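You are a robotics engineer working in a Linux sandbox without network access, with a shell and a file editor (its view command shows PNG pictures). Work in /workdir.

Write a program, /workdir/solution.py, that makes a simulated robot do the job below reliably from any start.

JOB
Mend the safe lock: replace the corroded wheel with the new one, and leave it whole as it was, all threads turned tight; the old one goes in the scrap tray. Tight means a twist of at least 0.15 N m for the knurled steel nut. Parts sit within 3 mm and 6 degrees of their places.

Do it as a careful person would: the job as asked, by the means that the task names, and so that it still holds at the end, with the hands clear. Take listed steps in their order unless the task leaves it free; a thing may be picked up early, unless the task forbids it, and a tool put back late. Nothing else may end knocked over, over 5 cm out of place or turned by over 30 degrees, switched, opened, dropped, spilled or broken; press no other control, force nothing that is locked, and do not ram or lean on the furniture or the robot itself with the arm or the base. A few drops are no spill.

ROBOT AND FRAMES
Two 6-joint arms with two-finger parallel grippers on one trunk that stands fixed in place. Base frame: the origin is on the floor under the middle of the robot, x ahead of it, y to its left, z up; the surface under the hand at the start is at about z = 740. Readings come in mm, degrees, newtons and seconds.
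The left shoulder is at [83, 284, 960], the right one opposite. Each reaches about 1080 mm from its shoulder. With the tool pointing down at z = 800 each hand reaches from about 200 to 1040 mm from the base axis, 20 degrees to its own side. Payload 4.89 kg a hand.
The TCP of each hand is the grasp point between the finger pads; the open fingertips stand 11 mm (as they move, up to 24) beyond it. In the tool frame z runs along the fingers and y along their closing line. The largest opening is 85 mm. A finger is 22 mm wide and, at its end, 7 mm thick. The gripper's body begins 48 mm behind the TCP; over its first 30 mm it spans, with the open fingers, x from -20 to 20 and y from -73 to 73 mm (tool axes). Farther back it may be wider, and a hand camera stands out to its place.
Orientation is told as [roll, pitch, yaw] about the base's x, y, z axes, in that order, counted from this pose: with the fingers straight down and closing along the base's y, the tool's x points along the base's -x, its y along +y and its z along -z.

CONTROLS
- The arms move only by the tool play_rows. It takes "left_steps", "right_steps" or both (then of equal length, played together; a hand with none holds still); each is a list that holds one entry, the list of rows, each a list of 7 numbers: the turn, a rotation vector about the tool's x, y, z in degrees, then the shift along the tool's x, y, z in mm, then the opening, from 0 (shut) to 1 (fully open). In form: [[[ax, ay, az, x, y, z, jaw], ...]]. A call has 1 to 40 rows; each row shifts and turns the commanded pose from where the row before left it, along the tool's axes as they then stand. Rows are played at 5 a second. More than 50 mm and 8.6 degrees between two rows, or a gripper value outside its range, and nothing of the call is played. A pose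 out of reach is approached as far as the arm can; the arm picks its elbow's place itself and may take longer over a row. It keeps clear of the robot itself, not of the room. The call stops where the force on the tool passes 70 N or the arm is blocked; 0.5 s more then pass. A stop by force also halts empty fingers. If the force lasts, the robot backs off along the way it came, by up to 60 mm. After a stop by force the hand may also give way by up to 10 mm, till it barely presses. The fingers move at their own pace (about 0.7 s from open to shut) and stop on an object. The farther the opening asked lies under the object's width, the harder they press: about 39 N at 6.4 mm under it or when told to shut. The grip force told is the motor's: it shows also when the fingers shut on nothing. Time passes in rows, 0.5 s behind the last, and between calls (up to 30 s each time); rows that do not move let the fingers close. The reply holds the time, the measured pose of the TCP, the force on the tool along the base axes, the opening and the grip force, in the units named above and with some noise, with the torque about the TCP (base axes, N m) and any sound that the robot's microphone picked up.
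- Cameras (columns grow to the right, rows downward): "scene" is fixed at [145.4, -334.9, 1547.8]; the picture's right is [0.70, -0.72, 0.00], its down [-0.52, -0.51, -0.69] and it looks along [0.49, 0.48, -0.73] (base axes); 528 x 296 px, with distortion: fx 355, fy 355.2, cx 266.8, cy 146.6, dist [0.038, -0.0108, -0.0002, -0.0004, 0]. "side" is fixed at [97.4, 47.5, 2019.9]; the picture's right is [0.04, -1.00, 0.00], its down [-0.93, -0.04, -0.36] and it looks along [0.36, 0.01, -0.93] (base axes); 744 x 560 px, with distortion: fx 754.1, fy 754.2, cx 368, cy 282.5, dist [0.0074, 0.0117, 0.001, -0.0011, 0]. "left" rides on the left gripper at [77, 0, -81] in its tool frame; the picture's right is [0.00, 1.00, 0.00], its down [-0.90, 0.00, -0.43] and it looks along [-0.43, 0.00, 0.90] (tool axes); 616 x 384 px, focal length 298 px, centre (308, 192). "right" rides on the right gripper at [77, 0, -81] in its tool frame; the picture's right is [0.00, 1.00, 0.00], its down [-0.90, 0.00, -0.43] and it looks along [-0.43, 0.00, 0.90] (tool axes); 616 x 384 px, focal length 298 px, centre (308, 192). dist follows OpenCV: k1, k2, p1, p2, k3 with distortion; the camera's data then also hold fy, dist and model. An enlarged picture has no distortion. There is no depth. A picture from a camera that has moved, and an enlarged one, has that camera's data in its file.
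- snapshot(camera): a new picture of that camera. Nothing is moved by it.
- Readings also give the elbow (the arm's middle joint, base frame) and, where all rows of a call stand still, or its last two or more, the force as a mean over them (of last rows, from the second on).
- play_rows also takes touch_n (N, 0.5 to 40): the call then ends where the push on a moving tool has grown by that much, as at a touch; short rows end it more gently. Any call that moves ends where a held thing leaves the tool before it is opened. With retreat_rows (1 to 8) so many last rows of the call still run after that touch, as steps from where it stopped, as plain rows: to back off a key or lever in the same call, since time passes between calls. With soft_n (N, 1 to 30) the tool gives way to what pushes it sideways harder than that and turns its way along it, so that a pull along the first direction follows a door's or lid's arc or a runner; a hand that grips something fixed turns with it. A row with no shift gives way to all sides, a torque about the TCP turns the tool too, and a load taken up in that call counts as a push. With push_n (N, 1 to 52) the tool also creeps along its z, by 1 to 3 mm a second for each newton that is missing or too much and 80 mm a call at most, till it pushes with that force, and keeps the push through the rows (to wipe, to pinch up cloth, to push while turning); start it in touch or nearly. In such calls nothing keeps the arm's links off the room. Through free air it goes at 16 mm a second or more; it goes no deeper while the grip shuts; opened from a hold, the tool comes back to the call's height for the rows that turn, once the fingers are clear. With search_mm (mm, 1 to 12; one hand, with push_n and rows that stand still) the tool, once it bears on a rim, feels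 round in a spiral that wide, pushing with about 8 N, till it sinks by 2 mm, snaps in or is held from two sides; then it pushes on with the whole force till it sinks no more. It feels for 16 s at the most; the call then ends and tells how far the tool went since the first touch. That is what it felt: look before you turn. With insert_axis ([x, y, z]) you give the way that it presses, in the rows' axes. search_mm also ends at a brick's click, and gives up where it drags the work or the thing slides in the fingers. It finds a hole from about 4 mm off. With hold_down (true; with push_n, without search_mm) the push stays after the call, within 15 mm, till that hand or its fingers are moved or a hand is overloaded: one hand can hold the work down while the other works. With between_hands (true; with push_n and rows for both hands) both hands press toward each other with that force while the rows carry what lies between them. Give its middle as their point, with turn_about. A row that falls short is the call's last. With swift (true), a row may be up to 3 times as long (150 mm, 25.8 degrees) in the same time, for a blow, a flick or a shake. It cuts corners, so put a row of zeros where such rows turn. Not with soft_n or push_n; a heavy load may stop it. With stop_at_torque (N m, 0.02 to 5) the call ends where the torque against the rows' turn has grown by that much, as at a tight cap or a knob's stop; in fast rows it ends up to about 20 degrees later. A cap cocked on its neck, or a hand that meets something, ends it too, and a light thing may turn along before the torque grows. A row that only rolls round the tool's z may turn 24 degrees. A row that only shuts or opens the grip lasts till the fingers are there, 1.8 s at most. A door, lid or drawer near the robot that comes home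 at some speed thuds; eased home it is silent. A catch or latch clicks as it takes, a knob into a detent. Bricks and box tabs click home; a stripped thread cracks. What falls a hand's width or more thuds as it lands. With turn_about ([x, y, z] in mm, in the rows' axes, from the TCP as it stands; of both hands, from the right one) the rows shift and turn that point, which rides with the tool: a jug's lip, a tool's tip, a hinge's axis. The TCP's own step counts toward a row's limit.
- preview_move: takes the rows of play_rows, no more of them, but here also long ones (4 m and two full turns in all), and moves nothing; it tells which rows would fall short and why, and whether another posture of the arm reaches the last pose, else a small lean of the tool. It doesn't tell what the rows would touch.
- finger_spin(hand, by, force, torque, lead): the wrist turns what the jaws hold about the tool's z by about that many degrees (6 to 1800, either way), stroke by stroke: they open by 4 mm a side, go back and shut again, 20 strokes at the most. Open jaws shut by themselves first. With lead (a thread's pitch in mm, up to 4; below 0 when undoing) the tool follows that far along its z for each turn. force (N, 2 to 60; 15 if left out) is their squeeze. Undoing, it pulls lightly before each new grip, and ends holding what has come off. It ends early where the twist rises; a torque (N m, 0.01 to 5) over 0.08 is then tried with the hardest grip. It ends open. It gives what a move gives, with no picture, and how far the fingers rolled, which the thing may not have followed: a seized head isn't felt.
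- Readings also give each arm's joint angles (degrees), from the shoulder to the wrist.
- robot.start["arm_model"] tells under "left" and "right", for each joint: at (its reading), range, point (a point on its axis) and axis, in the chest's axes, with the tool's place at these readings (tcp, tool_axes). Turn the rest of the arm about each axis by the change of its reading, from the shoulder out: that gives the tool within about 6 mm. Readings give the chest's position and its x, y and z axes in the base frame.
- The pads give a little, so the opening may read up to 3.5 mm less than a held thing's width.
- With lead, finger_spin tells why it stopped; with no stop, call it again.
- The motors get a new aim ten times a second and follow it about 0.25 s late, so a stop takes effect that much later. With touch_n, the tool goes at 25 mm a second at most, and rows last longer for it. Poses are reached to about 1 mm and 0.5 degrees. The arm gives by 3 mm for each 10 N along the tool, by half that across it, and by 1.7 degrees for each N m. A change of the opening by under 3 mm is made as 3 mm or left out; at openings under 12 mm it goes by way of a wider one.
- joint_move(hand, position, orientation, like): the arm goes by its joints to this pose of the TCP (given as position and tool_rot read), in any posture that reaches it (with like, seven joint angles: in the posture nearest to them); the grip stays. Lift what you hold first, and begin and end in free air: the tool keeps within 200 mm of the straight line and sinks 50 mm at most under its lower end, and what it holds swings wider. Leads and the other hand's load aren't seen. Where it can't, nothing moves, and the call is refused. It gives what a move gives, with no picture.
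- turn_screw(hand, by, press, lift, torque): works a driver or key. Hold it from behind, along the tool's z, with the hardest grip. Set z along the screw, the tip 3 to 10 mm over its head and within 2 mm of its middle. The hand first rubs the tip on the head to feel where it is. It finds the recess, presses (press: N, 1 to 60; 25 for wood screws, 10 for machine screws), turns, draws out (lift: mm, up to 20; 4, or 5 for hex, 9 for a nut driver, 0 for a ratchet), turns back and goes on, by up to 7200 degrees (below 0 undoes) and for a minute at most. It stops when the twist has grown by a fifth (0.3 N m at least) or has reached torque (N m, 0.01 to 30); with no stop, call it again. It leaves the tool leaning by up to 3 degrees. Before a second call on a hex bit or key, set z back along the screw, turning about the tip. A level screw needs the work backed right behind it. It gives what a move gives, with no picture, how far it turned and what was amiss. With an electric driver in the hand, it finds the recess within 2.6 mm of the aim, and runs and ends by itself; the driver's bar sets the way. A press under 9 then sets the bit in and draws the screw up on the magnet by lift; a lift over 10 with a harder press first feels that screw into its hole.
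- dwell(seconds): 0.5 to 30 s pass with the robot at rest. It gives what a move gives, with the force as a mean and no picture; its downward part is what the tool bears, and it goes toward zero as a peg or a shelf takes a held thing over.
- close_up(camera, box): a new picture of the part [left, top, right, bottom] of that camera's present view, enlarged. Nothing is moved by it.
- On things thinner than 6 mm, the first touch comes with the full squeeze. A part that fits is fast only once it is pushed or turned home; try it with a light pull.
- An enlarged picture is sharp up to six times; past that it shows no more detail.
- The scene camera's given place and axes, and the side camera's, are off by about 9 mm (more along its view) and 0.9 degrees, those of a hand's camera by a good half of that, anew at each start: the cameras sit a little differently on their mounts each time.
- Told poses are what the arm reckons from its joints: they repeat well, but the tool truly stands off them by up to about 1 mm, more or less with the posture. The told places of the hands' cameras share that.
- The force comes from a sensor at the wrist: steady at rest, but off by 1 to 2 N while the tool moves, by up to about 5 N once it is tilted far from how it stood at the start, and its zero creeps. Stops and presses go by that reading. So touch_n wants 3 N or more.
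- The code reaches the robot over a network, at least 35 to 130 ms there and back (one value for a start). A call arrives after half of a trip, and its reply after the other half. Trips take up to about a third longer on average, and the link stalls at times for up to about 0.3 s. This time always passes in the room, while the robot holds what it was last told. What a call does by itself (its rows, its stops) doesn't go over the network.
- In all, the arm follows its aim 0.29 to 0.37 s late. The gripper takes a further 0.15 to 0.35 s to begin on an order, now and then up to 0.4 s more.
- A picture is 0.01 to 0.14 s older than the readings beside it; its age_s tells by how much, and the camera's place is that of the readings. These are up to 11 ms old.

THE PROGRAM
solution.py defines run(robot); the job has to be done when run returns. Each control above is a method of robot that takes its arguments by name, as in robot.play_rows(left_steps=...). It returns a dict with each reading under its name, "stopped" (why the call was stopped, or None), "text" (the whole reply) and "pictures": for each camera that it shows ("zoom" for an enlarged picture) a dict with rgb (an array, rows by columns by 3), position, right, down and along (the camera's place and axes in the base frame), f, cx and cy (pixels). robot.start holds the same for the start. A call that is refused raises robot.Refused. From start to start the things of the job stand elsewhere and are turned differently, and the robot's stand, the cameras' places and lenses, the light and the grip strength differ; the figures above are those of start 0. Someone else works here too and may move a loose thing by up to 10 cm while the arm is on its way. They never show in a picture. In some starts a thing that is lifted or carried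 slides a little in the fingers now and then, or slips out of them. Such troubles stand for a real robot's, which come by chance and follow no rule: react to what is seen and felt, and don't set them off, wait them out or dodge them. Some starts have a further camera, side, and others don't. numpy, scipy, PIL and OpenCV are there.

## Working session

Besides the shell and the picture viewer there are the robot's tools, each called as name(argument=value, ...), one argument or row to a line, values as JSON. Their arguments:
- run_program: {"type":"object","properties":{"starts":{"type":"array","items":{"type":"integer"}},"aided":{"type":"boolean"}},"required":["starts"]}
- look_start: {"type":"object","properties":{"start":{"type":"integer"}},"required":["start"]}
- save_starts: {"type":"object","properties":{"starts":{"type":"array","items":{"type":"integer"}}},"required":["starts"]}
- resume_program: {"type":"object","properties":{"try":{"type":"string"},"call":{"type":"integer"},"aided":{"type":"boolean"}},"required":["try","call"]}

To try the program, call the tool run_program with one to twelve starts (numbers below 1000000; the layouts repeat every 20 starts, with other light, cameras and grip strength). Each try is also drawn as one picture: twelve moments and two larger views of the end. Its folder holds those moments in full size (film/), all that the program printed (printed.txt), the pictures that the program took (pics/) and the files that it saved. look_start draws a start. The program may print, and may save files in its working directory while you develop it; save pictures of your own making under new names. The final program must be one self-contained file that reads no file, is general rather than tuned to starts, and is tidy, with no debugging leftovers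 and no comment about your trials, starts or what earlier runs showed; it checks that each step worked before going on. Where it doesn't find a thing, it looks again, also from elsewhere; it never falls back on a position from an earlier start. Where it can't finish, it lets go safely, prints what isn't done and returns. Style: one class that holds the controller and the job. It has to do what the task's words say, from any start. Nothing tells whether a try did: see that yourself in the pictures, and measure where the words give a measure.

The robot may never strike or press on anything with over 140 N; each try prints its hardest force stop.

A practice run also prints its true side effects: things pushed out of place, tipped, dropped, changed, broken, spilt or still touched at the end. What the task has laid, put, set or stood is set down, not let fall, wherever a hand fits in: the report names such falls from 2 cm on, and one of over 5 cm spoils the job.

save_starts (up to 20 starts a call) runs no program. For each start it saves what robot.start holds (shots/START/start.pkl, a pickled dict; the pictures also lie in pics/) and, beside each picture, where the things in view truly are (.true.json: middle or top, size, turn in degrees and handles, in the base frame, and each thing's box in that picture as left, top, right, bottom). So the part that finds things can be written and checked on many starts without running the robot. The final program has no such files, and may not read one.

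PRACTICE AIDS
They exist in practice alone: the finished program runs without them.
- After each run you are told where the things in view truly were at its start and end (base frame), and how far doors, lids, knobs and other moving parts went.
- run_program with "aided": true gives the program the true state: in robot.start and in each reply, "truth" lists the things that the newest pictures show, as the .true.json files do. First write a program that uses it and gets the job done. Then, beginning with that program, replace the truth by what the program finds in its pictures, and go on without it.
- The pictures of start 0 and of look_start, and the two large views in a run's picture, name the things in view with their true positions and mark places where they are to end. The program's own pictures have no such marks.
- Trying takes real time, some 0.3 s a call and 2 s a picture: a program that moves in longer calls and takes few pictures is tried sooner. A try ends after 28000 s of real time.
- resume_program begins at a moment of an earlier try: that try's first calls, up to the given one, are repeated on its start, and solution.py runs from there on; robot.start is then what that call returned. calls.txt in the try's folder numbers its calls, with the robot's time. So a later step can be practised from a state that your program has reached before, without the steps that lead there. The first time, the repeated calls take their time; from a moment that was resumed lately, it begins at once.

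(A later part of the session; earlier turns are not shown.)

```bash
cd /workdir && cat dev/c_vis.py
```

```text
# ---------------------------------------------------------------- pictures

def make_view(picture, mount, table, screens=()):
    """A picture, its camera's pose corrected for the mount, and the solids that block it."""
    told = np.eye(4)
    axes = np.column_stack([picture[key] for key in ("right", "down", "along")])
    told[:3, :3] = Rotation.from_matrix(axes).as_matrix()
    told[:3, 3] = picture["position"] - table * UP
    rgb = np.asarray(picture["rgb"], np.float32)
    return SimpleNamespace(rgb=rgb, told=told, pose=told @ mount, focal=picture["f"],
                           centre=np.array([picture["cx"], picture["cy"]]) - 0.5,
                           screens=list(screens), slopes={})


def project(view, points):
    local = (points - view.pose[:3, 3]) @ view.pose[:3, :3]
    return view.focal * local[..., :2] / np.maximum(local[..., 2:], 1.0) + view.centre


def in_picture(view, points, border=2):
    pixels = project(view, points)
    size = np.array(view.rgb.shape[1::-1])
    return ((pixels >= border) & (pixels <= size - 1 - border)).all(-1)


def box_around(view, points, margin=14.0):
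    """The part of the picture, of its own proportions, that holds these points."""
    size = np.array(view.rgb.shape[1::-1])
    pixels = project(view, points)
    margin *= view.focal / np.linalg.norm(points.mean(0) - view.pose[:3, 3])
    span = size * np.clip(((np.ptp(pixels, axis=0) + 2 * margin) / size).max(), 1 / 6, 0.98)
    corner = np.clip((pixels.min(0) + pixels.max(0) - span) / 2, 0, size - span)
    return [int(value) for value in (*corner, *(corner + span))]


def sample(image, pixels):
    pixels = pixels.astype(np.float32)
    return cv2.remap(image, pixels[..., 0], pixels[..., 1], cv2.INTER_LINEAR,
                     borderMode=cv2.BORDER_REPLICATE)


def gradients(rgb, blur):
    """Colour gradients along columns and rows, and the size of those that are mere grain."""
    image = cv2.GaussianBlur(np.log(rgb + 40), (0, 0), blur)
    gx, gy = (cv2.Sobel(image, cv2.CV_32F, *way, scale=blur / 8) for way in ((1, 0), (0, 1)))
    size = np.sqrt((gx ** 2 + gy ** 2).sum(-1))[::3, ::3]
    return gx, gy, 2 * np.median(size) + 0.006


def edge_offsets(view, shape, reach):
    """For each visible model edge point: how far off the picture's edge is, and how clear."""
    eye = view.pose[:3, 3]
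    points, across = visible_edges(shape, eye, view.screens)
    keep = in_picture(view, points)
    points, across = points[keep], across[keep]
    if len(points) == 0:
        return points, across, np.zeros(0), np.zeros(0)
    pixel = np.median((points - eye) @ view.pose[:3, 2]) / view.focal
    reach = max(reach, 1.1 * pixel)
    blur = 1.0 if reach < 5 * pixel else 2.0
    if blur not in view.slopes:
        view.slopes[blur] = gradients(view.rgb, blur)
    gx, gy, grain = view.slopes[blur]
    count = int(np.clip(2.5 * reach / (0.6 * blur * pixel), 4, 40))
    offsets = np.linspace(-2.5 * reach, 2.5 * reach, 2 * count + 1)
    pixels = project(view, points[:, None] + offsets[:, None] * across[:, None])
    nx, ny = unit(pixels[:, -1] - pixels[:, 0]).T[:, :, None, None]
    gx, gy = sample(gx, pixels), sample(gy, pixels)
    slope = np.sqrt(((gx * nx + gy * ny) ** 2).sum(-1))
    askew = ((gx * ny - gy * nx) ** 2).sum(-1)[:, 1:-1]
    before, peak, after = slope[:, :-2], slope[:, 1:-1], slope[:, 2:]
    fraction = 0.5 * (after - before) / np.maximum(2 * peak - before - after, 1e-9)
    where = offsets[1:-1] + np.clip(fraction, -0.5, 0.5) * (offsets[1] - offsets[0])
    clear = ((peak >= before) & (peak > after)) * peak ** 2 / (peak ** 2 + 6 * askew + grain ** 2)
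    clear = clear * np.exp(-0.5 * (where / reach) ** 2)
    vote = clear ** 2 * np.sqrt(peak)
    return points, across, (vote * where).sum(1) / (vote.sum(1) + 1e-12), clear.max(1)


def leverage(points, across, pose):
    """How far each edge point moves across its edge for a small step in the pose's axes."""
    arms = np.radians(np.cross(points - pose[:3, 3], across))
    return np.c_[across @ pose[:3, :3], arms @ pose[:3, :3]]


def likeness(view, shape, pose, least=0.25, reach=0.35):
    """How well the picture confirms the model's visible edges, those of every direction.

    At least the share least of the model's edges should be visible.
    """
    _, across, _, clear = edge_offsets(view, placed(shape, pose), reach)
    overall = clear.sum() / max(len(clear), least * len(shape.points))
    weights = (unit(across @ view.pose[:3, :2]) @ circle(1, corners=12).T) ** 4
    return min(overall, ((clear @ weights + 2 * overall) / (weights.sum(0) + 2)).min() + 0.17)


def evidence(view, shape, pose):
    """How many of the picture's edges the model explains, less those that it claims in vain."""
    return (edge_offsets(view, placed(shape, pose), 0.35)[3] - 0.45).sum()


def fit(views, shape, pose, slack, axes=None, doubt=2.0):
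    """Refine a pose. Slack tells how freely it may shift along and turn about the axes."""
    axes = np.eye(4) if axes is None else axes
    slack = np.array(slack, float)
    total = np.zeros(6)
    middle = shape.points.mean(0)
    for reach in np.geomspace(doubt, 0.22, 6 + int(2 * doubt)):
        here = placed(shape, pose)
        found = [edge_offsets(view, here, reach) for view in views]
        points, across, offset, clear = (np.concatenate(column) for column in zip(*found))
        pivot = moved_to(axes, apply(pose, middle))
        rows = leverage(points, across, pivot) * slack
        weighted = rows.T * clear / (2 * reach) ** 2
        step = np.linalg.solve(weighted @ rows + np.eye(6), weighted @ offset - total)
        total += step
        pose = pivot @ twist(step * slack) @ np.linalg.inv(pivot) @ pose
    return pose


def fit_mount(views, shape, poses):
    """The camera's mount error and the level pose of a thing that it saw from several sides."""
    marks = []
    for view, pose in zip(views, poses):
        points, across, offset, clear = edge_offsets(view, placed(shape, pose), 0.3)
        back = np.linalg.inv(view.pose)
        marks.append((apply(np.linalg.inv(pose), points), across @ back[:3, :3].T,
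                      apply(back, points + offset[:, None] * across), clear))
    start = np.r_[np.zeros(6), poses[0][:3, 3], yaw_of(poses[0])]

    def misfit(x):
        pose = frame(x[6:9], x[9])
        result = [x[:6] / [8, 8, 8, 1, 1, 1]]
        for view, (points, across, seen, clear) in zip(views, marks):
            local = apply(np.linalg.inv(view.told @ twist(x[:6])) @ pose, points)
            result.append(((local - seen) * across).sum(1) * clear)
        return np.concatenate(result)

    best = optimize.least_squares(misfit, start).x
    return twist(best[:6]), frame(best[6:9], best[9])


def top_view(view, centre, half, height, cell):
    """The picture laid onto a level plane: its colours, where they are valid, and the places."""
    ticks = np.arange(-int(half / cell), int(half / cell) + 1) * cell
    x, y = np.meshgrid(centre[0] + ticks, centre[1] + ticks)
    places = np.dstack([x, y, np.full_like(x, height)])
    pixels = cell * view.focal / np.linalg.norm(np.r_[centre[:2], height] - view.pose[:3, 3])
    colours = sample(cv2.GaussianBlur(view.rgb, (0, 0), 0.1 + 0.35 * pixels),
                     project(view, places))
    sparse = places[::4, ::4]
    covered = hidden(sparse.reshape(-1, 3), view.pose[:3, 3], view.screens)
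    covered = np.kron(covered.reshape(sparse.shape[:2]), np.ones((4, 4), bool))
    return colours, in_picture(view, places) & ~covered[:len(x), :len(x)], places


def candidates(view, shape, guesses, radius, cell, known=None):
    """Slide the model sideways from each guess, past known edges; the best poses come first."""
    eye = view.pose[:3, 3]
    centre = np.mean([apply(guess, shape.points.mean(0)) for guess in guesses], axis=0)

    def outline(model):
        points, across = visible_edges(model, eye)
        rays = points - eye
        flat = eye[:2] + rays[:, :2] * (centre[2] - eye[2]) / rays[:, 2:] - centre[:2]
        return np.round(flat / cell).astype(int), unit(across[:, :2])

    outlines = [outline(placed(shape, guess)) for guess in guesses]
    play = int(radius / cell) + 1
    extent = min(max(np.abs(cells).max() for cells, _ in outlines), int(130 / cell))
    colours, valid, _ = top_view(view, centre, (extent + play + 0.5) * cell, centre[2], cell)
    if known:
        cells = outline(known)[0]
        column, row = (cells[np.abs(cells).max(1) <= extent + play] + extent + play).T
        valid[row, column] = False
        valid = ndimage.minimum_filter(valid, 3)
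    gx, gy, grain = gradients(colours, 0.7)
    xx, yy, xy = (gx * gx).sum(-1), (gy * gy).sum(-1), (gx * gy).sum(-1)
    scale = valid / (xx + yy + (grain + 0.004) ** 2)
    field = np.dstack([(xx - yy) * scale, 2 * xy * scale]).astype(np.float32)
    found = []
    for guess, (cells, normals) in zip(guesses, outlines):
        keep = (np.abs(cells) <= extent).all(1)
        (column, row), (nx, ny) = (cells[keep] + extent).T, normals[keep].T
        stencil = np.zeros((2 * extent + 1, 2 * extent + 1, 2), np.float32)
        np.add.at(stencil, (row, column), np.c_[nx * nx - ny * ny, 2 * nx * ny])
        match = cv2.matchTemplate(field, stencil, cv2.TM_CCORR) / len(cells)
        _, best, _, spot = cv2.minMaxLoc(match)
        found.append((best, frame([*((np.array(spot) - play) * cell), 0]) @ guess))
    return best_first(found)


def tint_of(view, patch, pose):
    """The name of the colour that the picture shows at these points of a thing."""
    points = apply(pose, patch)
    points = points[in_picture(view, points) & ~hidden(points, view.pose[:3, 3], view.screens)]
    if len(points) == 0:
        return None
    colour = np.median(sample(view.rgb, project(view, points)[None])[0], axis=0)
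    if colour[1] > GLARE:
        return "glare"
    return TINTS[max(TINTS, key=lambda tint: unit(np.array(tint)) @ colour)]


def turned_to_notch(view, notch, pose):
    """Spin a wheel's pose till its notch meets the picture's, if that shows clearly."""
    spins = np.arange(-180, 180, 3)
    scores = [likeness(view, notch, pose @ frame(yaw=spin), 0.5, 0.6) for spin in spins]
    scores += 0.15 * (np.abs(spins) < 10)
    return pose @ frame(yaw=spins[scores.argmax()] if scores.max() > 0.55 else 0)


def has_room(thing, pose, known):
    """Whether a thing can lie so, rather than being a known thing seen once more."""
    core = apply(pose, thing.middle + 0.4 * (thing.shape.points - thing.middle))
    return inside(core, known.solids).mean() < 0.6


def recognise(view, thing, guesses, radius, slack, axes=None, known=None, least=0.25):
    """The thing's likeness and pose, within the radius of one of the guessed poses.

    Where it is sought among known things, it must show its tint and not lie inside them.
    """
    cell = np.clip(thing.radius / 22, 0.9, 2)
    poses = candidates(view, thing.shape, guesses, radius, cell, known)[:3 + len(guesses) // 100]
    poses = [fit([view], thing.shape, pose, slack, axes, 1.5 + thing.radius / 30) for pose in poses]
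    if known:
        poses = [pose for pose in poses if has_room(thing, pose, known)]
    if known and thing.tint:
        poses = [pose for pose in poses
                 if tint_of(view, thing.patch, pose) in (thing.tint, "glare")]
    if not poses:
        return 0.0, None
    pose = max(poses, key=lambda pose: likeness(view, thing.shape, pose, least))
    if thing.notch:
        pose = fit([view], thing.shape, turned_to_notch(view, thing.notch, pose), slack, axes, 0.7)
    return likeness(view, thing.shape, pose, least), pose


def judged(views, thing, pose, slack):
    """A pose refined by several views, with its least likeness and all the evidence for it."""
    pose = fit(views, thing.shape, pose, slack, doubt=1.2)
    return SimpleNamespace(pose=pose,
                           likeness=min(likeness(view, thing.shape, pose) for view in views),
                           evidence=sum(evidence(view, thing.shape, pose) for view in views))


def triangulated(views, thing, pose):
    """A pose judged by two views, which are first shifted so that their lines of sight meet."""
    eyes = np.array([view.pose[:3, 3] for view in views])
    spots = [apply(recognise(view, thing, [pose], 10, SHIFTED)[1], thing.middle) for view in views]
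    across = np.array([np.eye(3) - np.outer(sight, sight) for sight in unit(spots - eyes)])
    meeting = np.linalg.solve(across.sum(0), np.einsum("vij,vj->i", across, eyes))
    views = [SimpleNamespace(**{**vars(view), "pose": frame(way @ (meeting - eye)) @ view.pose})
             for view, way, eye in zip(views, across, eyes)]
    return judged(views, thing, frame(meeting - apply(pose, thing.middle)) @ pose, thing.slack)


def borne_out(views, thing, poses, known):
    """Those of the poses, refined, that two views confirm; the best supported comes first."""
    finds = [triangulated(views, thing, pose) for pose in poses]
    return best_first((find.evidence, find.pose) for find in finds
                      if find.likeness > thing.sure and has_room(thing, find.pose, known)
                      and apply(find.pose, thing.shape.points)[:, 2].min() > -7)


def clutter(view, centre):
    """Places on the table, which of them the picture shows bare, and which taken."""
    colours, valid, places = top_view(view, centre, 420, 0, 3.0)
    gx, gy, _ = gradients(colours, 0.7)
    hues = unit(cv2.GaussianBlur(colours, (0, 0), 1))
    strange = np.linalg.norm(hues - np.median(hues[valid], axis=0), axis=-1) > 0.08
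    taken = strange | ((gx ** 2 + gy ** 2).sum(-1) > 0.06 ** 2)
    return places, valid & ~taken, ndimage.binary_erosion(valid, iterations=6) & taken


def spins_of(thing, step):
    return range(0, thing.period, step) if thing.period and not thing.notch else [0]


def hiding_places(thing, view, centre, near, known):
    """Spots worth a closer look: the best match, the place near, then what lies around it."""
    guesses = [frame(centre + height * UP, spin)
               for spin in spins_of(thing, 6) for height in (0, 17)]
    eye = view.pose[:3, 3]
    best = apply(candidates(view, thing.shape, guesses, 330, 2.0, known)[0], thing.middle)
    spots = [eye + (best - eye) * eye[2] / (eye[2] - best[2]), near]
    places, _, taken = clutter(view, centre)
    labels = ndimage.label(ndimage.binary_dilation(taken))[0][taken]
    area = 9 * np.bincount(labels)[labels]
    places = places[taken]
    odd_size = (area < thing.radius ** 2) | (area > 5 * (thing.radius + 10) ** 2)
    places = places[np.argsort(np.linalg.norm(places - near, axis=1) + 200 * odd_size)]
    while len(places) and len(spots) < 12:
        spots.append(places[np.abs(places - places[0]).max(1) < 40].mean(0))
        places = places[np.abs(places - spots[-1]).max(1) > 42]
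    return spots


def overturned(part, pose):
    """The pose of a part that fills the same place upside down."""
    centre = frame(part.pinch[0])
    over = frame(pitch=180) if part.lengthwise else frame(roll=180)
    return pose @ centre @ over @ np.linalg.inv(centre)


def ways_to_lie(thing, tumbled):
    """Groups of turns in which a thing may lie: upright, overturned, on its side, or leaning."""
    upright = [frame(yaw=spin) for spin in spins_of(thing, 6)]
    if thing.seat is None:
        return [upright]
    groups = [upright, [turn @ frame(pitch=180) for turn in upright]]
    if not thing.notch:
        groups.append([frame(yaw=yaw, pitch=pitch) for yaw in range(0, 360, 10)
                       for pitch in ((-90, 90) if thing.period else (90,))])
    if tumbled or thing.notch:
        groups += [[frame(yaw=yaw, pitch=tilt) @ frame(yaw=spin - yaw) for tilt in tilts
                    for spin in spins_of(thing, 15) for yaw in range(0, 360, 45)]
                   for tilts in ((20, 45), (135, 160))]
    return groups


def along_sight(thing, turns, spot, eye):
    """Poses of a thing, turned in these ways, on the line of sight to a spot of the table."""
    poses = []
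    for turn in turns:
        turn = turn @ frame(-thing.middle)
        lowest = apply(turn, thing.shape.points)[:, 2].min()
        poses += [frame(spot + (eye - spot) * (height - lowest) / eye[2]) @ turn
                  for height in thing.heights]
    return poses
```

```bash
cd /workdir && sed -n 1,400p dev/d_ctrl.py
```

```text
# ---------------------------------------------------------------- the job

TABLE = 740.0  # nominal; each hand feels for the true height, and z is counted from there
WIDE_OPEN = 85.0
WRIST_OFFSET = 127.0
WRIST_SWING = 163.0
ARM_LENGTH = 785.0
STEEPEST_TIP = 70.0
PITCH = 1.0
THREAD_LENGTH = 6.5
TIGHT = 0.15
ATTEMPTS = 8
VANTAGES = ((-30, 0, 0), (0, 60, -90), (0, -60, 90), (-220, 0, 0), (-60, 250, 0), (-60, -250, 0))


class Setback(Exception):
    """A step did not work out."""


class LockMender:
    """The controller of the two arms, and the job that it does with them."""

    def __init__(self, robot):
        self.robot = robot
        self.readings = dict(robot.start)
        self.hands = [self.new_hand("left", 1), self.new_hand("right", -1)]
        self.hand = self.hands[0]
        self.load = None
        self.hold = None
        self.held = None
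        self.spots = None
        self.room = None

        self.body = lock_shape()
        self.nuts = [new_nut(stud) for stud in STUDS]
        self.cover = new_cover()
        self.arm = new_arm()
        self.cam = new_wheel("drive cam", 3, "steel", CAM_NOTCH)
        self.wheels = [new_wheel("wheel", level) for level in (2, 1, 0)]
        self.spare = new_wheel("new wheel", 2)
        self.parts = [*self.nuts, self.cover, self.arm, self.cam, *self.wheels, self.spare]
        self.lock = new_thing("lock", self.body, (-8, 0, 8), UPRIGHT)
        self.tray = new_tray()
        for part in self.parts:
            self.set_seated(part, part is not self.spare)

    def new_hand(self, side, sign):
        chest = np.array(self.readings["chest axes"]).T
        shoulder = chest @ self.readings["arm_model"][side]["point"][0]
        self.hand = SimpleNamespace(side=side, sign=sign, table=TABLE, mount=np.eye(4),
                                    shoulder=shoulder + self.readings["chest position"],
                                    opening=WIDE_OPEN, calibrated=False)
        self.hand.aim = self.tool()
        self.hand.lens = make_view(self.readings["pictures"][side], np.eye(4), TABLE)
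        self.hand.camera = np.linalg.inv(self.tool()) @ self.hand.lens.told
        return self.hand

    # ------------------------------------------------------------ readings and moves

    def call(self, control, **arguments):
        try:
            reply = getattr(self.robot, control)(**arguments)
        except self.robot.Refused as refusal:
            raise Setback(f"{control} was refused: {refusal}") from refusal
        self.readings.update(reply)
        return reply

    def reading(self, name):
        return np.array(self.readings[f"{self.hand.side}_{name}"], float)

    def tool(self):
        """The hand's measured pose, with its z toward the wrist."""
        roll, pitch, yaw = self.reading("tool_rot")
        return frame(self.reading("position") - self.hand.table * UP, yaw, pitch, roll)

    def play(self, poses, opening=None, **options):
        """Play one row for each pose; tell whether something stopped them."""
        hand = self.hand
        hand.opening = hand.opening if opening is None else opening
        for first in range(0, len(poses), 40):
            start, rows = hand.aim, []
            for pose in poses[first:first + 40]:
                step = np.round(step_between(hand.aim, pose) * [-1, 1, -1, -1, 1, -1], 4).tolist()
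                rows.append([*step[3:], *step[:3], hand.opening / WIDE_OPEN])
                hand.aim = pose
            stopped = self.call("play_rows", **{f"{hand.side}_steps": [rows]}, **options)["stopped"]
            self.track_aim(start, stopped, options)
            if self.load and self.reading("gripper_width") < 5:
                part = self.load
                self.let_go(part.width + 12)
                raise Setback(f"the {part.name} slipped out of the fingers")
            if stopped:
                return True
        return False

    def track_aim(self, start, stopped, options):
        """Keep the estimate of the commanded pose, from which the next row counts."""
        aim, tool = self.hand.aim, self.tool()
        if stopped and "touch_n" in options:
            way = unit(aim[:3, 3] - start[:3, 3])
            aim = moved_to(aim, aim[:3, 3] + way * (way @ (tool[:3, 3] - aim[:3, 3])))
        error = step_between(aim, tool)
        adrift = np.abs(error).max() > 2.5 or "measured" in (stopped or "")
        self.hand.aim = tool if adrift or "search_mm" in options else aim @ twist(0.3 * error)

    def move(self, goal, opening=None, pace=30.0, **options):
        return self.play(between(self.hand.aim, goal, pace), opening, **options)

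    def lift(self, height, pace=8.0, **options):
        return self.move(raised(self.hand.aim, height), pace=pace, **options)

    def jaws(self, opening):
        self.play([self.hand.aim], opening)

    def let_go(self, opening):
        if self.load:
            self.load.pose = self.pose_of(self.load)
            self.load = None
        self.jaws(opening)
        self.hand.aim = self.tool()

    def bearing(self, place):
        """The hand's heading at this place when its wrist is in the middle of its range."""
        x, y = (place[:2] - self.hand.shoulder[:2])
        aside = np.arcsin(min(WRIST_OFFSET / np.hypot(x, y), 1))
        return np.degrees(np.arctan2(y, x) + self.hand.sign * aside)

    def winding(self, pose):
        """How far the wrist is wound from the middle of its range at this pose."""
        return wrapped(yaw_of(pose) - self.bearing(pose[:3, 3]))

    def overreach(self, pose):
        """How much farther from the shoulder this pose lies than the arm reaches."""
        x, y, z = apply(pose, [0, 0, 242]) + TABLE * UP - self.hand.shoulder
        return np.hypot(np.sqrt(abs(x * x + y * y - WRIST_OFFSET ** 2)) - 100, z) - ARM_LENGTH

    def can_reach(self, pose):
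        return abs(self.winding(pose)) < WRIST_SWING and self.overreach(pose) < 15

    def travel(self, goal, opening=None):
        """Go to a pose over all that is in the way, and feel the way down to it."""
        start = self.hand.aim
        change = np.abs(step_between(start, goal))
        if change.max() < 1.5 and opening == self.hand.opening:
            return
        way = [moved_to(goal, [*goal[:2, 3], max(start[2, 3], goal[2, 3])])]
        if max(*np.abs(goal - start)[:2, 3], *change[3:]) > 6:
            obstacles = self.surroundings().points
            way = [raised(pose, self.headroom(pose, obstacles)) for pose in self.route(start, goal)]
        way = [start, way[0], *way]
        stopped = self.play([pose for a, b in zip(way, way[1:]) for pose in between(a, b, 35)],
                            opening)
        if not stopped and 2.5 < way[-1][2, 3] - goal[2, 3] and self.is_at(way[-1]):
            self.move(goal, pace=5, touch_n=8)
        if not self.is_at(goal):
            raise Setback(f"the {self.hand.side} hand did not get to where it was sent")

    def is_at(self, pose):
        return np.abs(step_between(pose, self.tool())).max() < 6

    def route(self, start, goal):
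        """Poses from start to goal that keep the wrist in its range, and upright on the way."""
        stops = []
        for pose in (start, goal):
            roll, pitch, yaw = Rotation.from_matrix(pose[:3, :3]).as_euler("xyz", degrees=True)
            bearing = self.bearing(pose[:3, 3])
            stops.append(np.array([*pose[:3, 3], bearing + wrapped(yaw - bearing), pitch, roll]))
        if max(tilt_of(start), tilt_of(goal)) > 15:
            stops[1:1] = [stop * [1, 1, 1, 1, 0, 0] for stop in stops]
        way = [start]
        for a, b in zip(stops, stops[1:]):
            count = 2 + int(max(np.linalg.norm((b - a)[:2]) / 30, np.abs(b - a)[3:].sum() / 8))
            way += [frame(stop[:3], *stop[3:]) for stop in np.linspace(a, b, count)[1:]]
        return way

    def headroom(self, pose, obstacles):
        """How much higher than this pose the hand has to pass; a load is carried low."""
        points = apply(pose, [[x, 0, -finger_length(0)] for x in (-11, 11)])
        if self.load:
            points = np.vstack([points, apply(pose @ self.held, self.load.shape.points)])
        reach = max(np.linalg.norm(points[:, :2] - pose[:2, 3], axis=1).max(), 35) + 22
        near = np.linalg.norm(obstacles[:, :2] - pose[:2, 3], axis=1) < reach
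        floor = obstacles[near, 2].max(initial=24 if self.load and tilt_of(pose) < 35 else 82)
        return max(floor + 8 - points[:, 2].min(), 0)

    def rest(self):
        self.travel(frame([560, 420 * self.hand.sign, 320]), WIDE_OPEN)

    def use(self, hand):
        if hand is not self.hand:
            self.rest()
            self.hand = hand

    def use_nearest(self, *poses):
        """Work with the hand that reaches these poses best."""
        def stretch(hand):
            distance = max(np.linalg.norm(pose[:2, 3] - hand.shoulder[:2]) for pose in poses)
            return distance - 60 * (hand is self.hand)
        self.use(min(self.hands, key=stretch))

    # ------------------------------------------------------------ what lies where

    def set_seated(self, part, seated):
        if part.seated and not seated:
            part.pose = self.pose_of(part)
        part.seated = seated
        shown = [*self.nuts, self.cover] if self.cover.seated else self.parts
        self.lock.period = 180 if self.cover.seated else 360
        self.lock.shape = joined(self.body, *[placed(p.shape, p.seat) for p in shown if p.seated])

    def pose_of(self, thing):
        if thing is self.load:
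            return self.tool() @ self.held
        if thing.seated and self.lock.pose is not None:
            return self.lock.pose @ thing.seat
        return thing.pose

    def surroundings(self, but=None):
        """One model of all known things but this one and the load."""
        things = [thing for thing in (self.lock, self.tray, *self.parts)
                  if thing is not self.load and thing is not but
                  and not (thing.seated and but is self.lock)]
        return joined(model(), *[
            placed(self.body if thing is self.lock else thing.shape, self.pose_of(thing))
            for thing in things if self.pose_of(thing) is not None])

    def crowding(self, pose, opening, known):
        """At how many points the hand would come down on the known things."""
        tips = apply(pose, [[x, side * (opening / 2 + out), 1.5 - finger_length(opening)]
                            for x in range(-10, 11, 5) for side in (-1, 1) for out in (1, 6)])
        hand = placed(hand_shape(opening), pose)
        return (hidden(known.points, pose[:3, 3] - 1e5 * UP, hand.solids).sum()
                + hidden(tips, pose[:3, 3] + 1e5 * UP, known.solids).sum())

    # ------------------------------------------------------------ looking

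    def look(self, points=None):
        """A picture from the hand's camera: all of it, or enlarged around these points."""
        hand = self.hand
        if points is None:
            picture = self.call("snapshot", camera=hand.side)["pictures"][hand.side]
        else:
            hand.lens.pose = self.tool() @ hand.camera @ hand.mount
            box = box_around(hand.lens, points)
            picture = self.call("close_up", camera=hand.side, box=box)["pictures"]["zoom"]
        fingers = placed(gripper_shape(self.reading("gripper_width")), self.tool())
        return make_view(picture, hand.mount, hand.table, fingers.solids)

    def face(self, target, distance, heading=0.0, pitch=10.0, aside=0.0):
        """Bring the empty hand's camera to bear on a point, as well as the arm reaches."""
        sight = apply(self.hand.camera, [aside, -0.1 * distance, distance])
        goal = frame(target, heading, pitch) @ frame(-sight)
        inward = unit((self.hand.shoulder - target) * [1, 1, 0])
        goal = frame(1.2 * max(self.overreach(goal), 0) * inward) @ goal
        self.travel(raised(goal, self.headroom(goal, self.surroundings().points)), WIDE_OPEN)

    def survey(self):
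        """Find the lock, set both hands by it, and map the bare table before it."""
        self.use(self.hands[1])
        self.search(self.lock, np.array([620.0, 0, 0]))
        for hand in reversed(self.hands):
            self.use(hand)
            self.calibrate()
        lock = self.lock.pose[:3, 3]
        self.face(lock - [170, 0, 0], 420)
        places, bare, _ = clutter(self.look(), lock - [170, 0, 0])
        room = 3.0 * ndimage.distance_transform_edt(bare)[::4, ::4]
        places = places[::4, ::4]
        keep = (room > 35) & (places[..., 0] < lock[0] - 80)
        self.spots, self.room = places[keep], room[keep]
        self.search(self.spare, lock)
        self.search(self.tray, lock)

    def calibrate(self):
        """Learn how the hand's camera sits, and how high the table is, from the shut lock."""
        hand, lock = self.hand, self.lock
        views, poses = [], []
        for heading, pitch, aside in ((125, 0, 40), (50, 25, -40), (0, -12, 40), (-50, 25, 40),
                                      (-125, 0, -40)):
            target = apply(lock.pose, [0, 0, 50])
            self.face(target, 200, self.bearing(target) + heading, pitch, aside)
            view = self.look(apply(lock.pose, 1.25 * lock.shape.points))
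            guesses = [raised(lock.pose, height) for height in range(-16, 17, 4)]
            score, pose = recognise(view, lock, guesses, 30, UPRIGHT)
            if score > lock.sure:
                views.append(view)
                poses.append(pose)
        if len(views) < 4:
            raise Setback(f"the {hand.side} camera did not make out the lock")
        for _ in range(2):
            hand.mount, lock.pose = fit_mount(views, lock.shape, poses)
            for view in views:
                view.pose = view.told @ hand.mount
            poses = [fit([view], lock.shape, lock.pose, (2, 2, 2, 0.5, 0.5, 1)) for view in views]
        knob = frame(lock.pose[:3, 3] * [1, 1, 0] + (KNOB_TOP + finger_length(0)) * UP)
        self.travel(raised(knob, lock.pose[2, 3] + 8), 0)
        if not self.lift(-16, 1.0, touch_n=4):
            raise Setback("the cover's knob was not felt")
        hand.table += self.tool()[2, 3] - knob[2, 3]
        hand.aim = moved_to(hand.aim, [*hand.aim[:2, 3], knob[2, 3]])
        hand.calibrated = True
        lock.pose = raised(lock.pose, -lock.pose[2, 3])

    def search(self, thing, near):
        """Look for a thing all over the table, from several places, and note where it is."""
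        known = self.surroundings(thing)
        for attempt, (x, y, heading) in enumerate(VANTAGES):
            centre = np.array([max(near[0] + x, 330), near[1] + y, 0])
            self.use_nearest(frame(centre))
            self.face(centre, 400, heading)
            for spot in hiding_places(thing, self.look(), centre, near * [1, 1, 0], known):
                self.face(centre, 400, heading)
                view = self.look(spot + edge(circle(thing.radius + 40), 0).points)
                finds = [recognise(view, thing, along_sight(thing, turns, spot, view.pose[:3, 3]),
                                   45, thing.slack, known=known)
                         for turns in ways_to_lie(thing, tumbled=attempt > 0)]
                poses = [pose for score, pose in finds if score > thing.sure]
                if poses and thing is not self.lock:
                    poses = self.cross_checked(thing, poses, view, known)
                if poses:
                    thing.pose = self.steadied(thing, poses[0])
                    return
        raise Setback(f"the {thing.name} was not found")

    def cross_checked(self, thing, poses, view, known):
        """Those of the poses that a look from another side bears out; the best first."""
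        middle = np.maximum(apply(poses[0], thing.middle), [-np.inf, -np.inf, 0])
        self.face(middle, 400, 90 if view.pose[1, 3] > middle[1] else -90, 5)
        views = [view, self.look(np.vstack([apply(pose, thing.shape.points) for pose in poses]))]
        views[1].screens += known.solids
        return borne_out(views, thing, poses, known)

    def steadied(self, thing, pose):
        """Of the poses that look the same, the one nearest to the thing's last."""
        last = self.pose_of(thing)
        last = np.eye(4) if last is None else last
        change = last[:3, :3].T @ pose[:3, :3]
        spin = np.degrees(np.arctan2(change[0, 1] - change[1, 0], change[0, 0] + change[1, 1]))
        return pose @ frame(yaw=thing.period * round(spin / thing.period) if thing.period else spin)

    def look_at(self, thing):
        """An enlarged picture of where a thing is expected, with all that may hide it there."""
        view = self.look(apply(self.pose_of(thing), thing.shape.points))
        if thing is not self.load:
            view.screens += self.surroundings(thing).solids
            if self.load:
                view.screens += placed(self.load.shape, self.pose_of(self.load)).solids
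        return view

    def follow_load(self):
        """Look how the load sits in the fingers; tell whether it was seen."""
        part, tool = self.load, self.tool()
        guesses = [tool @ frame([0, 0, sag - 20], pitch=pitch) @ frame([0, 0, 20]) @ self.held
                   for sag in (0, -4) for pitch in (0, -8, 8, -18, 18)]
        score, pose = recognise(self.look_at(part), part, guesses, 12, PINCHED, tool)
        seen = score > part.sure + 0.1
        if seen:
            self.held = np.linalg.inv(tool) @ self.steadied(part, pose)
        return seen

    def follow(self, thing):
        """Look from where the hand is whether a thing is still there, and note how it lies."""
        score, pose = recognise(self.look_at(thing), thing, [thing.pose], 12, LEVEL,
                                least=0.05 if self.load else 0.25)
        if score > thing.sure:
            thing.pose = self.steadied(thing, pose)
        return score > thing.sure

    def inspect(self, thing, heading=0):
        """A thing's pose by two close looks, or None if it is not about where it is expected."""
        expected, slack, heights = self.pose_of(thing), LOOSE, (0, -4, 4)
        if thing.seat is None:
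            expected, slack, heights = frame([*expected[:2, 3], 0], yaw_of(expected)), LEVEL, [0]
        guesses = [raised(expected, height) @ frame(yaw=yaw)
                   for height in heights for yaw in (0, -8, 8)]
        views = []
        for aside in (-50, 50):
            self.face(apply(expected, thing.middle), 200, heading, 0, aside)
            views.append(self.look_at(thing))
        pose = best_first([recognise(view, thing, guesses, 12, slack) for view in views])[0]
        if thing.seat is None:
            find = judged(views, thing, pose, slack)
            return self.steadied(thing, find.pose) if find.likeness > thing.sure else None
        poses = borne_out(views, thing, [pose, overturned(thing, pose)], self.surroundings(thing))
        return self.steadied(thing, poses[0]) if poses else None

    def locate(self, thing, search=True):
        """Measure with the empty hand where a thing is, and search if it has gone."""
        pose = self.inspect(thing)
        if pose is None and search:
            self.search(thing, apply(thing.pose, thing.middle))
            pose = self.inspect(thing)
        thing.pose = thing.pose if pose is None else pose

    def sits_right(self, part):
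        """Look whether a part sits in its place; if not, it counts as loose."""
        self.locate(self.lock)
        for heading in (0, 45):
```

```bash
cd /workdir && sed -n 400,780p dev/d_ctrl.py
```

```text
        for heading in (0, 45):
            pose = self.inspect(part, heading)
            if pose is not None:
                x, y, height, *turn = step_between(self.pose_of(part), pose)
                if np.hypot(x, y) < 2.2 and -4.5 < height < 2.2 and np.linalg.norm(turn) < 4.5:
                    return True
        self.set_seated(part, False)
        part.pose = part.pose if pose is None else pose
        return False

    # ------------------------------------------------------------ taking and setting down

    def choose_hold(self, part):
        """The freest hold within reach; after approaches that came to nothing, another."""
        pose, known = self.pose_of(part), self.surroundings(part)
        holds = fitting_holds(part, pose) if tilt_of(pose) < 40 else turning_holds(part, pose)
        holds = [hold for hold in holds + freeing_holds(part, pose) if self.can_reach(hold.pose)]
        if not holds:
            raise Setback(f"the {part.name} lies out of reach")
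        holds.sort(key=lambda hold: sum(
            self.crowding(hold.pose @ frame([x, 0, 0]), hold.width + 7, known)
            for x in (-1.5, 1.5)) // 6)
        return holds[part.approaches ** 2 // 4 % len(holds)]

    def approach(self, part):
        """Bring the open fingers around a part, looking on the way whether it is still there."""
        watched = self.lock if part.seated else part
        for attempt in range(5):
            last = self.pose_of(part)
            if attempt or not part.seated:
                self.locate(watched)
            expected = self.pose_of(part)
            unmoved = attempt and np.abs(step_between(last, expected)).max() < 3
            hold = self.hold = self.choose_hold(part)
            part.approaches += 1
            self.travel(hold.pose @ frame([0, 0, 28]), hold.width + 9)
            seen = self.follow(watched)
            if (seen or unmoved) and np.abs(step_between(expected, self.pose_of(part))).max() < 6:
                grasp = self.pose_of(part) @ np.linalg.inv(expected) @ hold.pose
                self.move(grasp @ frame([0, 0, 26]))
                if self.move(grasp, pace=2.5, touch_n=4):
                    self.move(self.hand.aim @ frame([0, 0, 1.3 + hold.width / 100]))
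                if self.is_at(grasp):
                    return
                self.move(grasp @ frame([0, 0, 28]))
        raise Setback(f"the {part.name} could not be approached")

    def grip(self, part, width, exact=True):
        self.jaws(0)
        if not (width - 4 if exact else 5) < self.reading("gripper_width") < width + 2:
            self.jaws(width + 9)
            raise Setback(f"the fingers missed the {part.name}")

    def take_up(self, part):
        self.held = np.linalg.inv(self.tool()) @ self.pose_of(part)
        self.set_seated(part, False)
        self.load, part.approaches = part, 0

    def pick(self, part):
        """Take a part from wherever it is, and see how it sits in the fingers."""
        self.approach(part)
        x, y, height = step_between(self.lock.pose @ part.seat, self.pose_of(part))[:3]
        on_guide = np.hypot(x, y) < 3 and height < part.rise
        if on_guide and part.threaded:
            self.unscrew(part, height)
        else:
            self.grip(part, self.hold.width, self.hold.purpose != "free")
        self.take_up(part)
        free = raised(self.hand.aim, part.rise - height + 5 if on_guide else 12)
        if all(self.move(free, pace=4, touch_n=9) for _ in range(3)):
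            raise Setback(f"the {part.name} does not come free")
        self.follow_load()

    def set_down(self, goal):
        """Lower the load till it rests with the hand at about the goal, and let go."""
        try:
            self.travel(raised(goal, 30))
        except Setback:
            if not self.load:
                raise
            return False
        self.lift(-20, 4, touch_n=4)
        touched = self.move(raised(goal, -9), pace=1.5, touch_n=4)
        if not touched or self.tool()[2, 3] > goal[2, 3] + 13:
            self.lift(25)
            return False
        self.lift(0.7)
        self.let_go(min(self.reading("gripper_width").item() + 10, WIDE_OPEN))
        self.lift(25)
        return True

    def resting_grasps(self, part, spot, turning=False):
        """Hand poses that rest the load on a spot, so that it lies well for the next hold."""
        x, y, z = self.held[:3, 2]
        pitch = -np.degrees(np.arctan2(x, z))
        sideways = self.bearing(spot) - 80 * self.hand.sign
        if z > 0.85:
            heading = yaw_of(self.lock.pose) - yaw_of(frame(pitch=pitch) @ self.held)
        elif turning:
            heading, pitch = sideways, pitch % 360
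            pitch = min(pitch - 90 * (pitch > 125 and not part.notch), STEEPEST_TIP)
        else:
            heading, pitch = sideways - np.degrees(np.arctan2(-y, -x)), 0
        for aside in (0, 25, -25, 50, -50, 90, -90)[:3 if turning and z <= 0.85 else None]:
            turn = frame(yaw=heading + aside, pitch=pitch)
            lowest = apply(turn @ self.held, part.shape.points)[:, 2].min()
            pose = moved_to(turn, spot - [*apply(turn @ self.held, part.middle)[:2], lowest])
            if self.can_reach(pose):
                yield pose

    def set_aside(self, part):
        """Set the load down on a bare spot near the lock."""
        known = self.surroundings()
        obstacles = known.points
        distances = np.linalg.norm(self.spots[:, None, :2] - obstacles[::3, :2], axis=2)
        room = np.minimum(self.room, (distances - 0.45 * obstacles[::3, 2]).min(1))
        away = np.linalg.norm(self.spots - self.lock.pose[:3, 3], axis=1)
        tried = []
        for index in np.argsort(away + 20 * np.maximum(part.radius + 35 - room, 0))[:300]:
            spot = self.spots[index]
            if len(tried) == 3 or any(np.linalg.norm(spot - other) < 90 for other in tried):
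                continue
            turning = self.hold.purpose == "turn" and len(tried) < 2
            goals = [goal for goal in self.resting_grasps(part, spot, turning)
                     if not self.crowding(raised(goal, -10), 65, known)]
            if goals and self.set_down(goals[0]):
                return
            tried += [spot] * bool(goals)
        raise Setback(f"there is no room to set the {part.name} down")

    # ------------------------------------------------------------ fitting

    def feed(self, part, depth, heading=None):
        """Lower the load onto its guide till it is no more than depth above its seat."""
        def goal():
            seat = self.lock.pose @ part.seat
            if heading is not None:
                seat = frame(seat[:3, 3], heading + yaw_of(self.held))
            return seat @ np.linalg.inv(self.held)

        def is_home():
            return self.tool()[2, 3] <= goal()[2, 3] + depth

        self.travel(raised(goal(), part.rise + 8))
        for attempt in range(5):
            if not self.follow(self.lock):
                self.set_aside(part)
                self.locate(self.lock)
                raise Setback("the lock was not seen where it was expected")
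            if not self.follow_load():
                raise Setback(f"the {part.name} in the fingers could not be made out")
            self.move(raised(goal(), part.rise + 2))
            self.lift(-part.rise - 5, 3 if part is self.cover else 1.5, touch_n=5)
            for radius in (0, 0.7, 1.2):
                if not is_home():
                    self.wiggle(radius)
            if attempt and not is_home():
                self.play([self.hand.aim] * 8, push_n=7, search_mm=2)
            if is_home():
                return
            self.lift(goal()[2, 3] + part.rise + 8 - self.hand.aim[2, 3], 3)
        raise Setback(f"the {part.name} does not go onto its seat")

    def wiggle(self, radius):
        """Push the load lightly while it goes round a small circle."""
        shifts = [*circle(radius, corners=10), (radius, 0), (0, 0), (0, 0)]
        self.play([frame([x, y, 0]) @ self.hand.aim for x, y in shifts], push_n=7)

    def stroke(self, turn, lead=0.0, pace=23.0, **options):
        """Roll the hand about its own axis; a turn above 0 is the way that undoes a nut."""
        shares = np.linspace(0, 1, 2 + int(abs(turn) / pace))[1:]
        poses = [self.hand.aim @ frame([0, 0, lead * share * turn / 360], share * turn)
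                 for share in shares]
        return self.play(poses, **options)

    def rewind(self, nut, winding):
        """Open the fingers, centre them on the nut and roll the wrist back for a stroke."""
        self.let_go(nut.width + 8)
        self.move(frame(nut.pose[:3, 3], yaw_of(self.hand.aim)) @ nut.grip)
        self.stroke(winding - self.winding(self.hand.aim))

    def is_fast(self):
        """Pull lightly at the nut in the fingers to feel whether its thread holds it."""
        height, pulled = self.tool()[2, 3], 0
        while pulled < 8 and (pulled < 2 or self.reading("contact_force")[2] > -3.5):
            self.play([raised(self.hand.aim, 1)] * 2)
            pulled += 1
            if self.tool()[2, 3] > height + 1.8:
                return False
        self.lift(-pulled)
        return True

    def unscrew(self, nut, height):
        """Undo a nut that stands so high over its seat, till it is loose in the fingers."""
        nut.pose = self.pose_of(nut)
        self.set_seated(nut, False)
        advance = PITCH * WRIST_SWING / 180
        for strokes in range(1, 16):
            self.rewind(nut, -WRIST_SWING)
            self.grip(nut, nut.width)
            self.stroke(2 * WRIST_SWING, lead=PITCH)
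            if height + strokes * advance > THREAD_LENGTH - 2.5 and not self.is_fast():
                nut.pose = self.tool() @ np.linalg.inv(nut.grip)
                return
            if height + strokes * advance < THREAD_LENGTH:
                nut.pose = raised(nut.pose, advance)
        raise Setback("a nut does not come off its thread")

    def start_thread(self, nut):
        """Turn the held nut about its stud, under a light push, till the thread takes it."""
        stud = (self.lock.pose @ nut.seat)[:3, 3]
        for _ in range(4):
            self.feed(nut, THREAD_LENGTH + 1.2, self.bearing(stud) + WRIST_SWING - 3)
            axis = self.hand.aim @ self.held
            self.play([axis @ frame(yaw=-8 * row) @ np.linalg.inv(self.held)
                       for row in range(1, 41)], push_n=5)
            if self.is_fast():
                return
            self.lift(8)
        raise Setback("a nut does not take its thread")

    def tighten(self, nut):
        """Run a started nut down and turn it tight, with what margin the grip can give."""
        seat = (self.lock.pose @ nut.seat)[2, 3]
        for _ in range(12):
            self.rewind(nut, WRIST_SWING)
            self.grip(nut, nut.width)
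            nut.pose = raised(nut.pose, max(-PITCH * WRIST_SWING / 180, seat - nut.pose[2, 3]))
            stiff = self.stroke(-2 * WRIST_SWING, lead=PITCH, pace=15, stop_at_torque=0.1)
            if stiff and any(self.wring(nut, TIGHT + margin) for margin in (0.1, 0.05, 0.02, 0)):
                return
        raise Setback("a nut does not come tight")

    def wring(self, nut, torque):
        """Turn a nut on; tell whether the twist rose to this torque."""
        self.rewind(nut, 60)
        reply = self.call("finger_spin", hand=self.hand.side, by=120, force=30, torque=torque,
                          lead=PITCH)
        self.let_go(nut.width + 8)
        return "rose to the torque" in reply["text"]

    # ------------------------------------------------------------ the steps of the job

    def take_out(self, part):
        self.use_nearest(self.lock.pose, self.pose_of(part))
        self.pick(part)
        self.set_aside(part)

    def pick_upright(self, part, goal):
        """Take a part by its top, turning it on the table first where that is needed."""
        for _ in range(6):
            self.use_nearest(goal, self.pose_of(part))
            self.pick(part)
            there = goal @ np.linalg.inv(self.held)
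            crowded = self.crowding(there, part.width + 4, self.surroundings()) > 12
            awkward = part.period and (crowded or not self.can_reach(there))
            square = tilt_of(self.held) < 6 and np.linalg.norm(self.held[:2, 3]) < 6
            if self.hold.purpose == "fit" and square and not awkward:
                return
            self.set_aside(part)
        raise Setback(f"the {part.name} could not be turned upright")

    def scrap(self, part):
        """Lay a part in the scrap tray, unless it lies there."""
        self.use_nearest(self.tray.pose, self.pose_of(part))
        if self.lies_in_tray(part):
            return
        floor = apply(self.tray.pose, [0, 0, TRAY_FLOOR])
        self.pick_upright(part, frame(floor, yaw_of(self.lock.pose)))
        for goal in self.resting_grasps(part, floor):
            self.travel(raised(goal, 45))
            if not self.follow(self.tray):
                raise Setback("the scrap tray is no longer where it was")
            if self.set_down(goal):
                break
        if self.load or not self.lies_in_tray(part):
            raise Setback(f"the {part.name} did not come to lie in the tray")

    def lies_in_tray(self, part):
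        self.locate(self.tray)
        if not part.seated:
            self.locate(part)
        middle = apply(np.linalg.inv(self.tray.pose) @ self.pose_of(part), part.middle)
        return (np.abs(middle) < [34, 24, 14]).all()

    def put_in(self, part):
        seat = self.lock.pose @ part.seat
        self.pick_upright(part, seat)
        if part.threaded:
            self.start_thread(part)
            self.tighten(part)
        else:
            self.feed(part, 1.8)
            self.let_go(part.width + 8)
        self.set_seated(part, True)
        self.lift(25)
        if not self.sits_right(part):
            raise Setback(f"the {part.name} does not sit right")

    def persist(self, step, *arguments):
        """Do a step; after a setback put the load down, look again and start it anew."""
        for attempt in range(ATTEMPTS):
            try:
                if attempt:
                    self.recover()
                    if self.hand.calibrated:
                        self.locate(self.lock, search=False)
                return step(*arguments)
            except Setback as setback:
                if attempt == ATTEMPTS - 1:
                    raise
                print(f"Starting the step anew: {setback}.")

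    def recover(self):
        """Leave the hand empty and clear of the work."""
        if self.load and self.lift(10, 2, touch_n=9):
            self.lift(-3)
            self.let_go(self.hold.width + 8)
        if self.load:
            self.set_aside(self.load)
        self.jaws(min(self.reading("gripper_width").item() + 6, WIDE_OPEN))
        self.lift(20)

    def find_bolt_side(self):
        """Shut, the lock looks the same from two sides; open, it shows which is which."""
        self.face(apply(self.lock.pose, self.lock.middle), 200, pitch=0)
        view, about = self.look_at(self.lock), frame(yaw=180)
        same, turned = (recognise(view, self.lock, [pose], 12, LEVEL)[0]
                        for pose in (self.lock.pose, self.lock.pose @ about))
        if turned > max(same, self.lock.sure):
            self.lock.pose, self.cover.pose = self.lock.pose @ about, self.cover.pose @ about

    def is_corroded(self, wheel):
        self.locate(self.lock)
        return tint_of(self.look_at(wheel), wheel.patch, self.pose_of(wheel)) == "rust"

    def mend(self):
        self.persist(self.survey)
        removed = [*self.nuts, self.cover, self.arm, self.cam]
        for part in removed:
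            self.persist(self.take_out, part)
            if part is self.cover:
                self.persist(self.find_bolt_side)
        for wheel in self.wheels:
            if self.persist(self.is_corroded, wheel):
                break
            self.persist(self.take_out, wheel)
            removed.append(wheel)
        else:
            raise Setback("no wheel looks corroded")
        wheel.name, wheel.tint = "corroded wheel", "rust"
        self.spare.seat, self.spare.rise = wheel.seat, wheel.rise
        self.persist(self.scrap, wheel)
        for part in (self.spare, *reversed(removed)):
            self.persist(self.put_in, part)
        self.persist(self.scrap, wheel)
        self.persist(self.rest)

    def run(self):
        try:
            self.mend()
            print("The lock is mended and shut, and the corroded wheel lies in the scrap tray.")
        except Setback as setback:
            loose = ", ".join(part.name for part in self.parts if not part.seated)
            print(f"The job is not done: {setback}. Not in the lock: {loose}.")
            for step in (self.recover, self.rest):
                try:
                    step()
                except Setback as further:
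                    print(f"The hand stays where it is: {further}.")
                    return


def run(robot):
    LockMender(robot).run()
```

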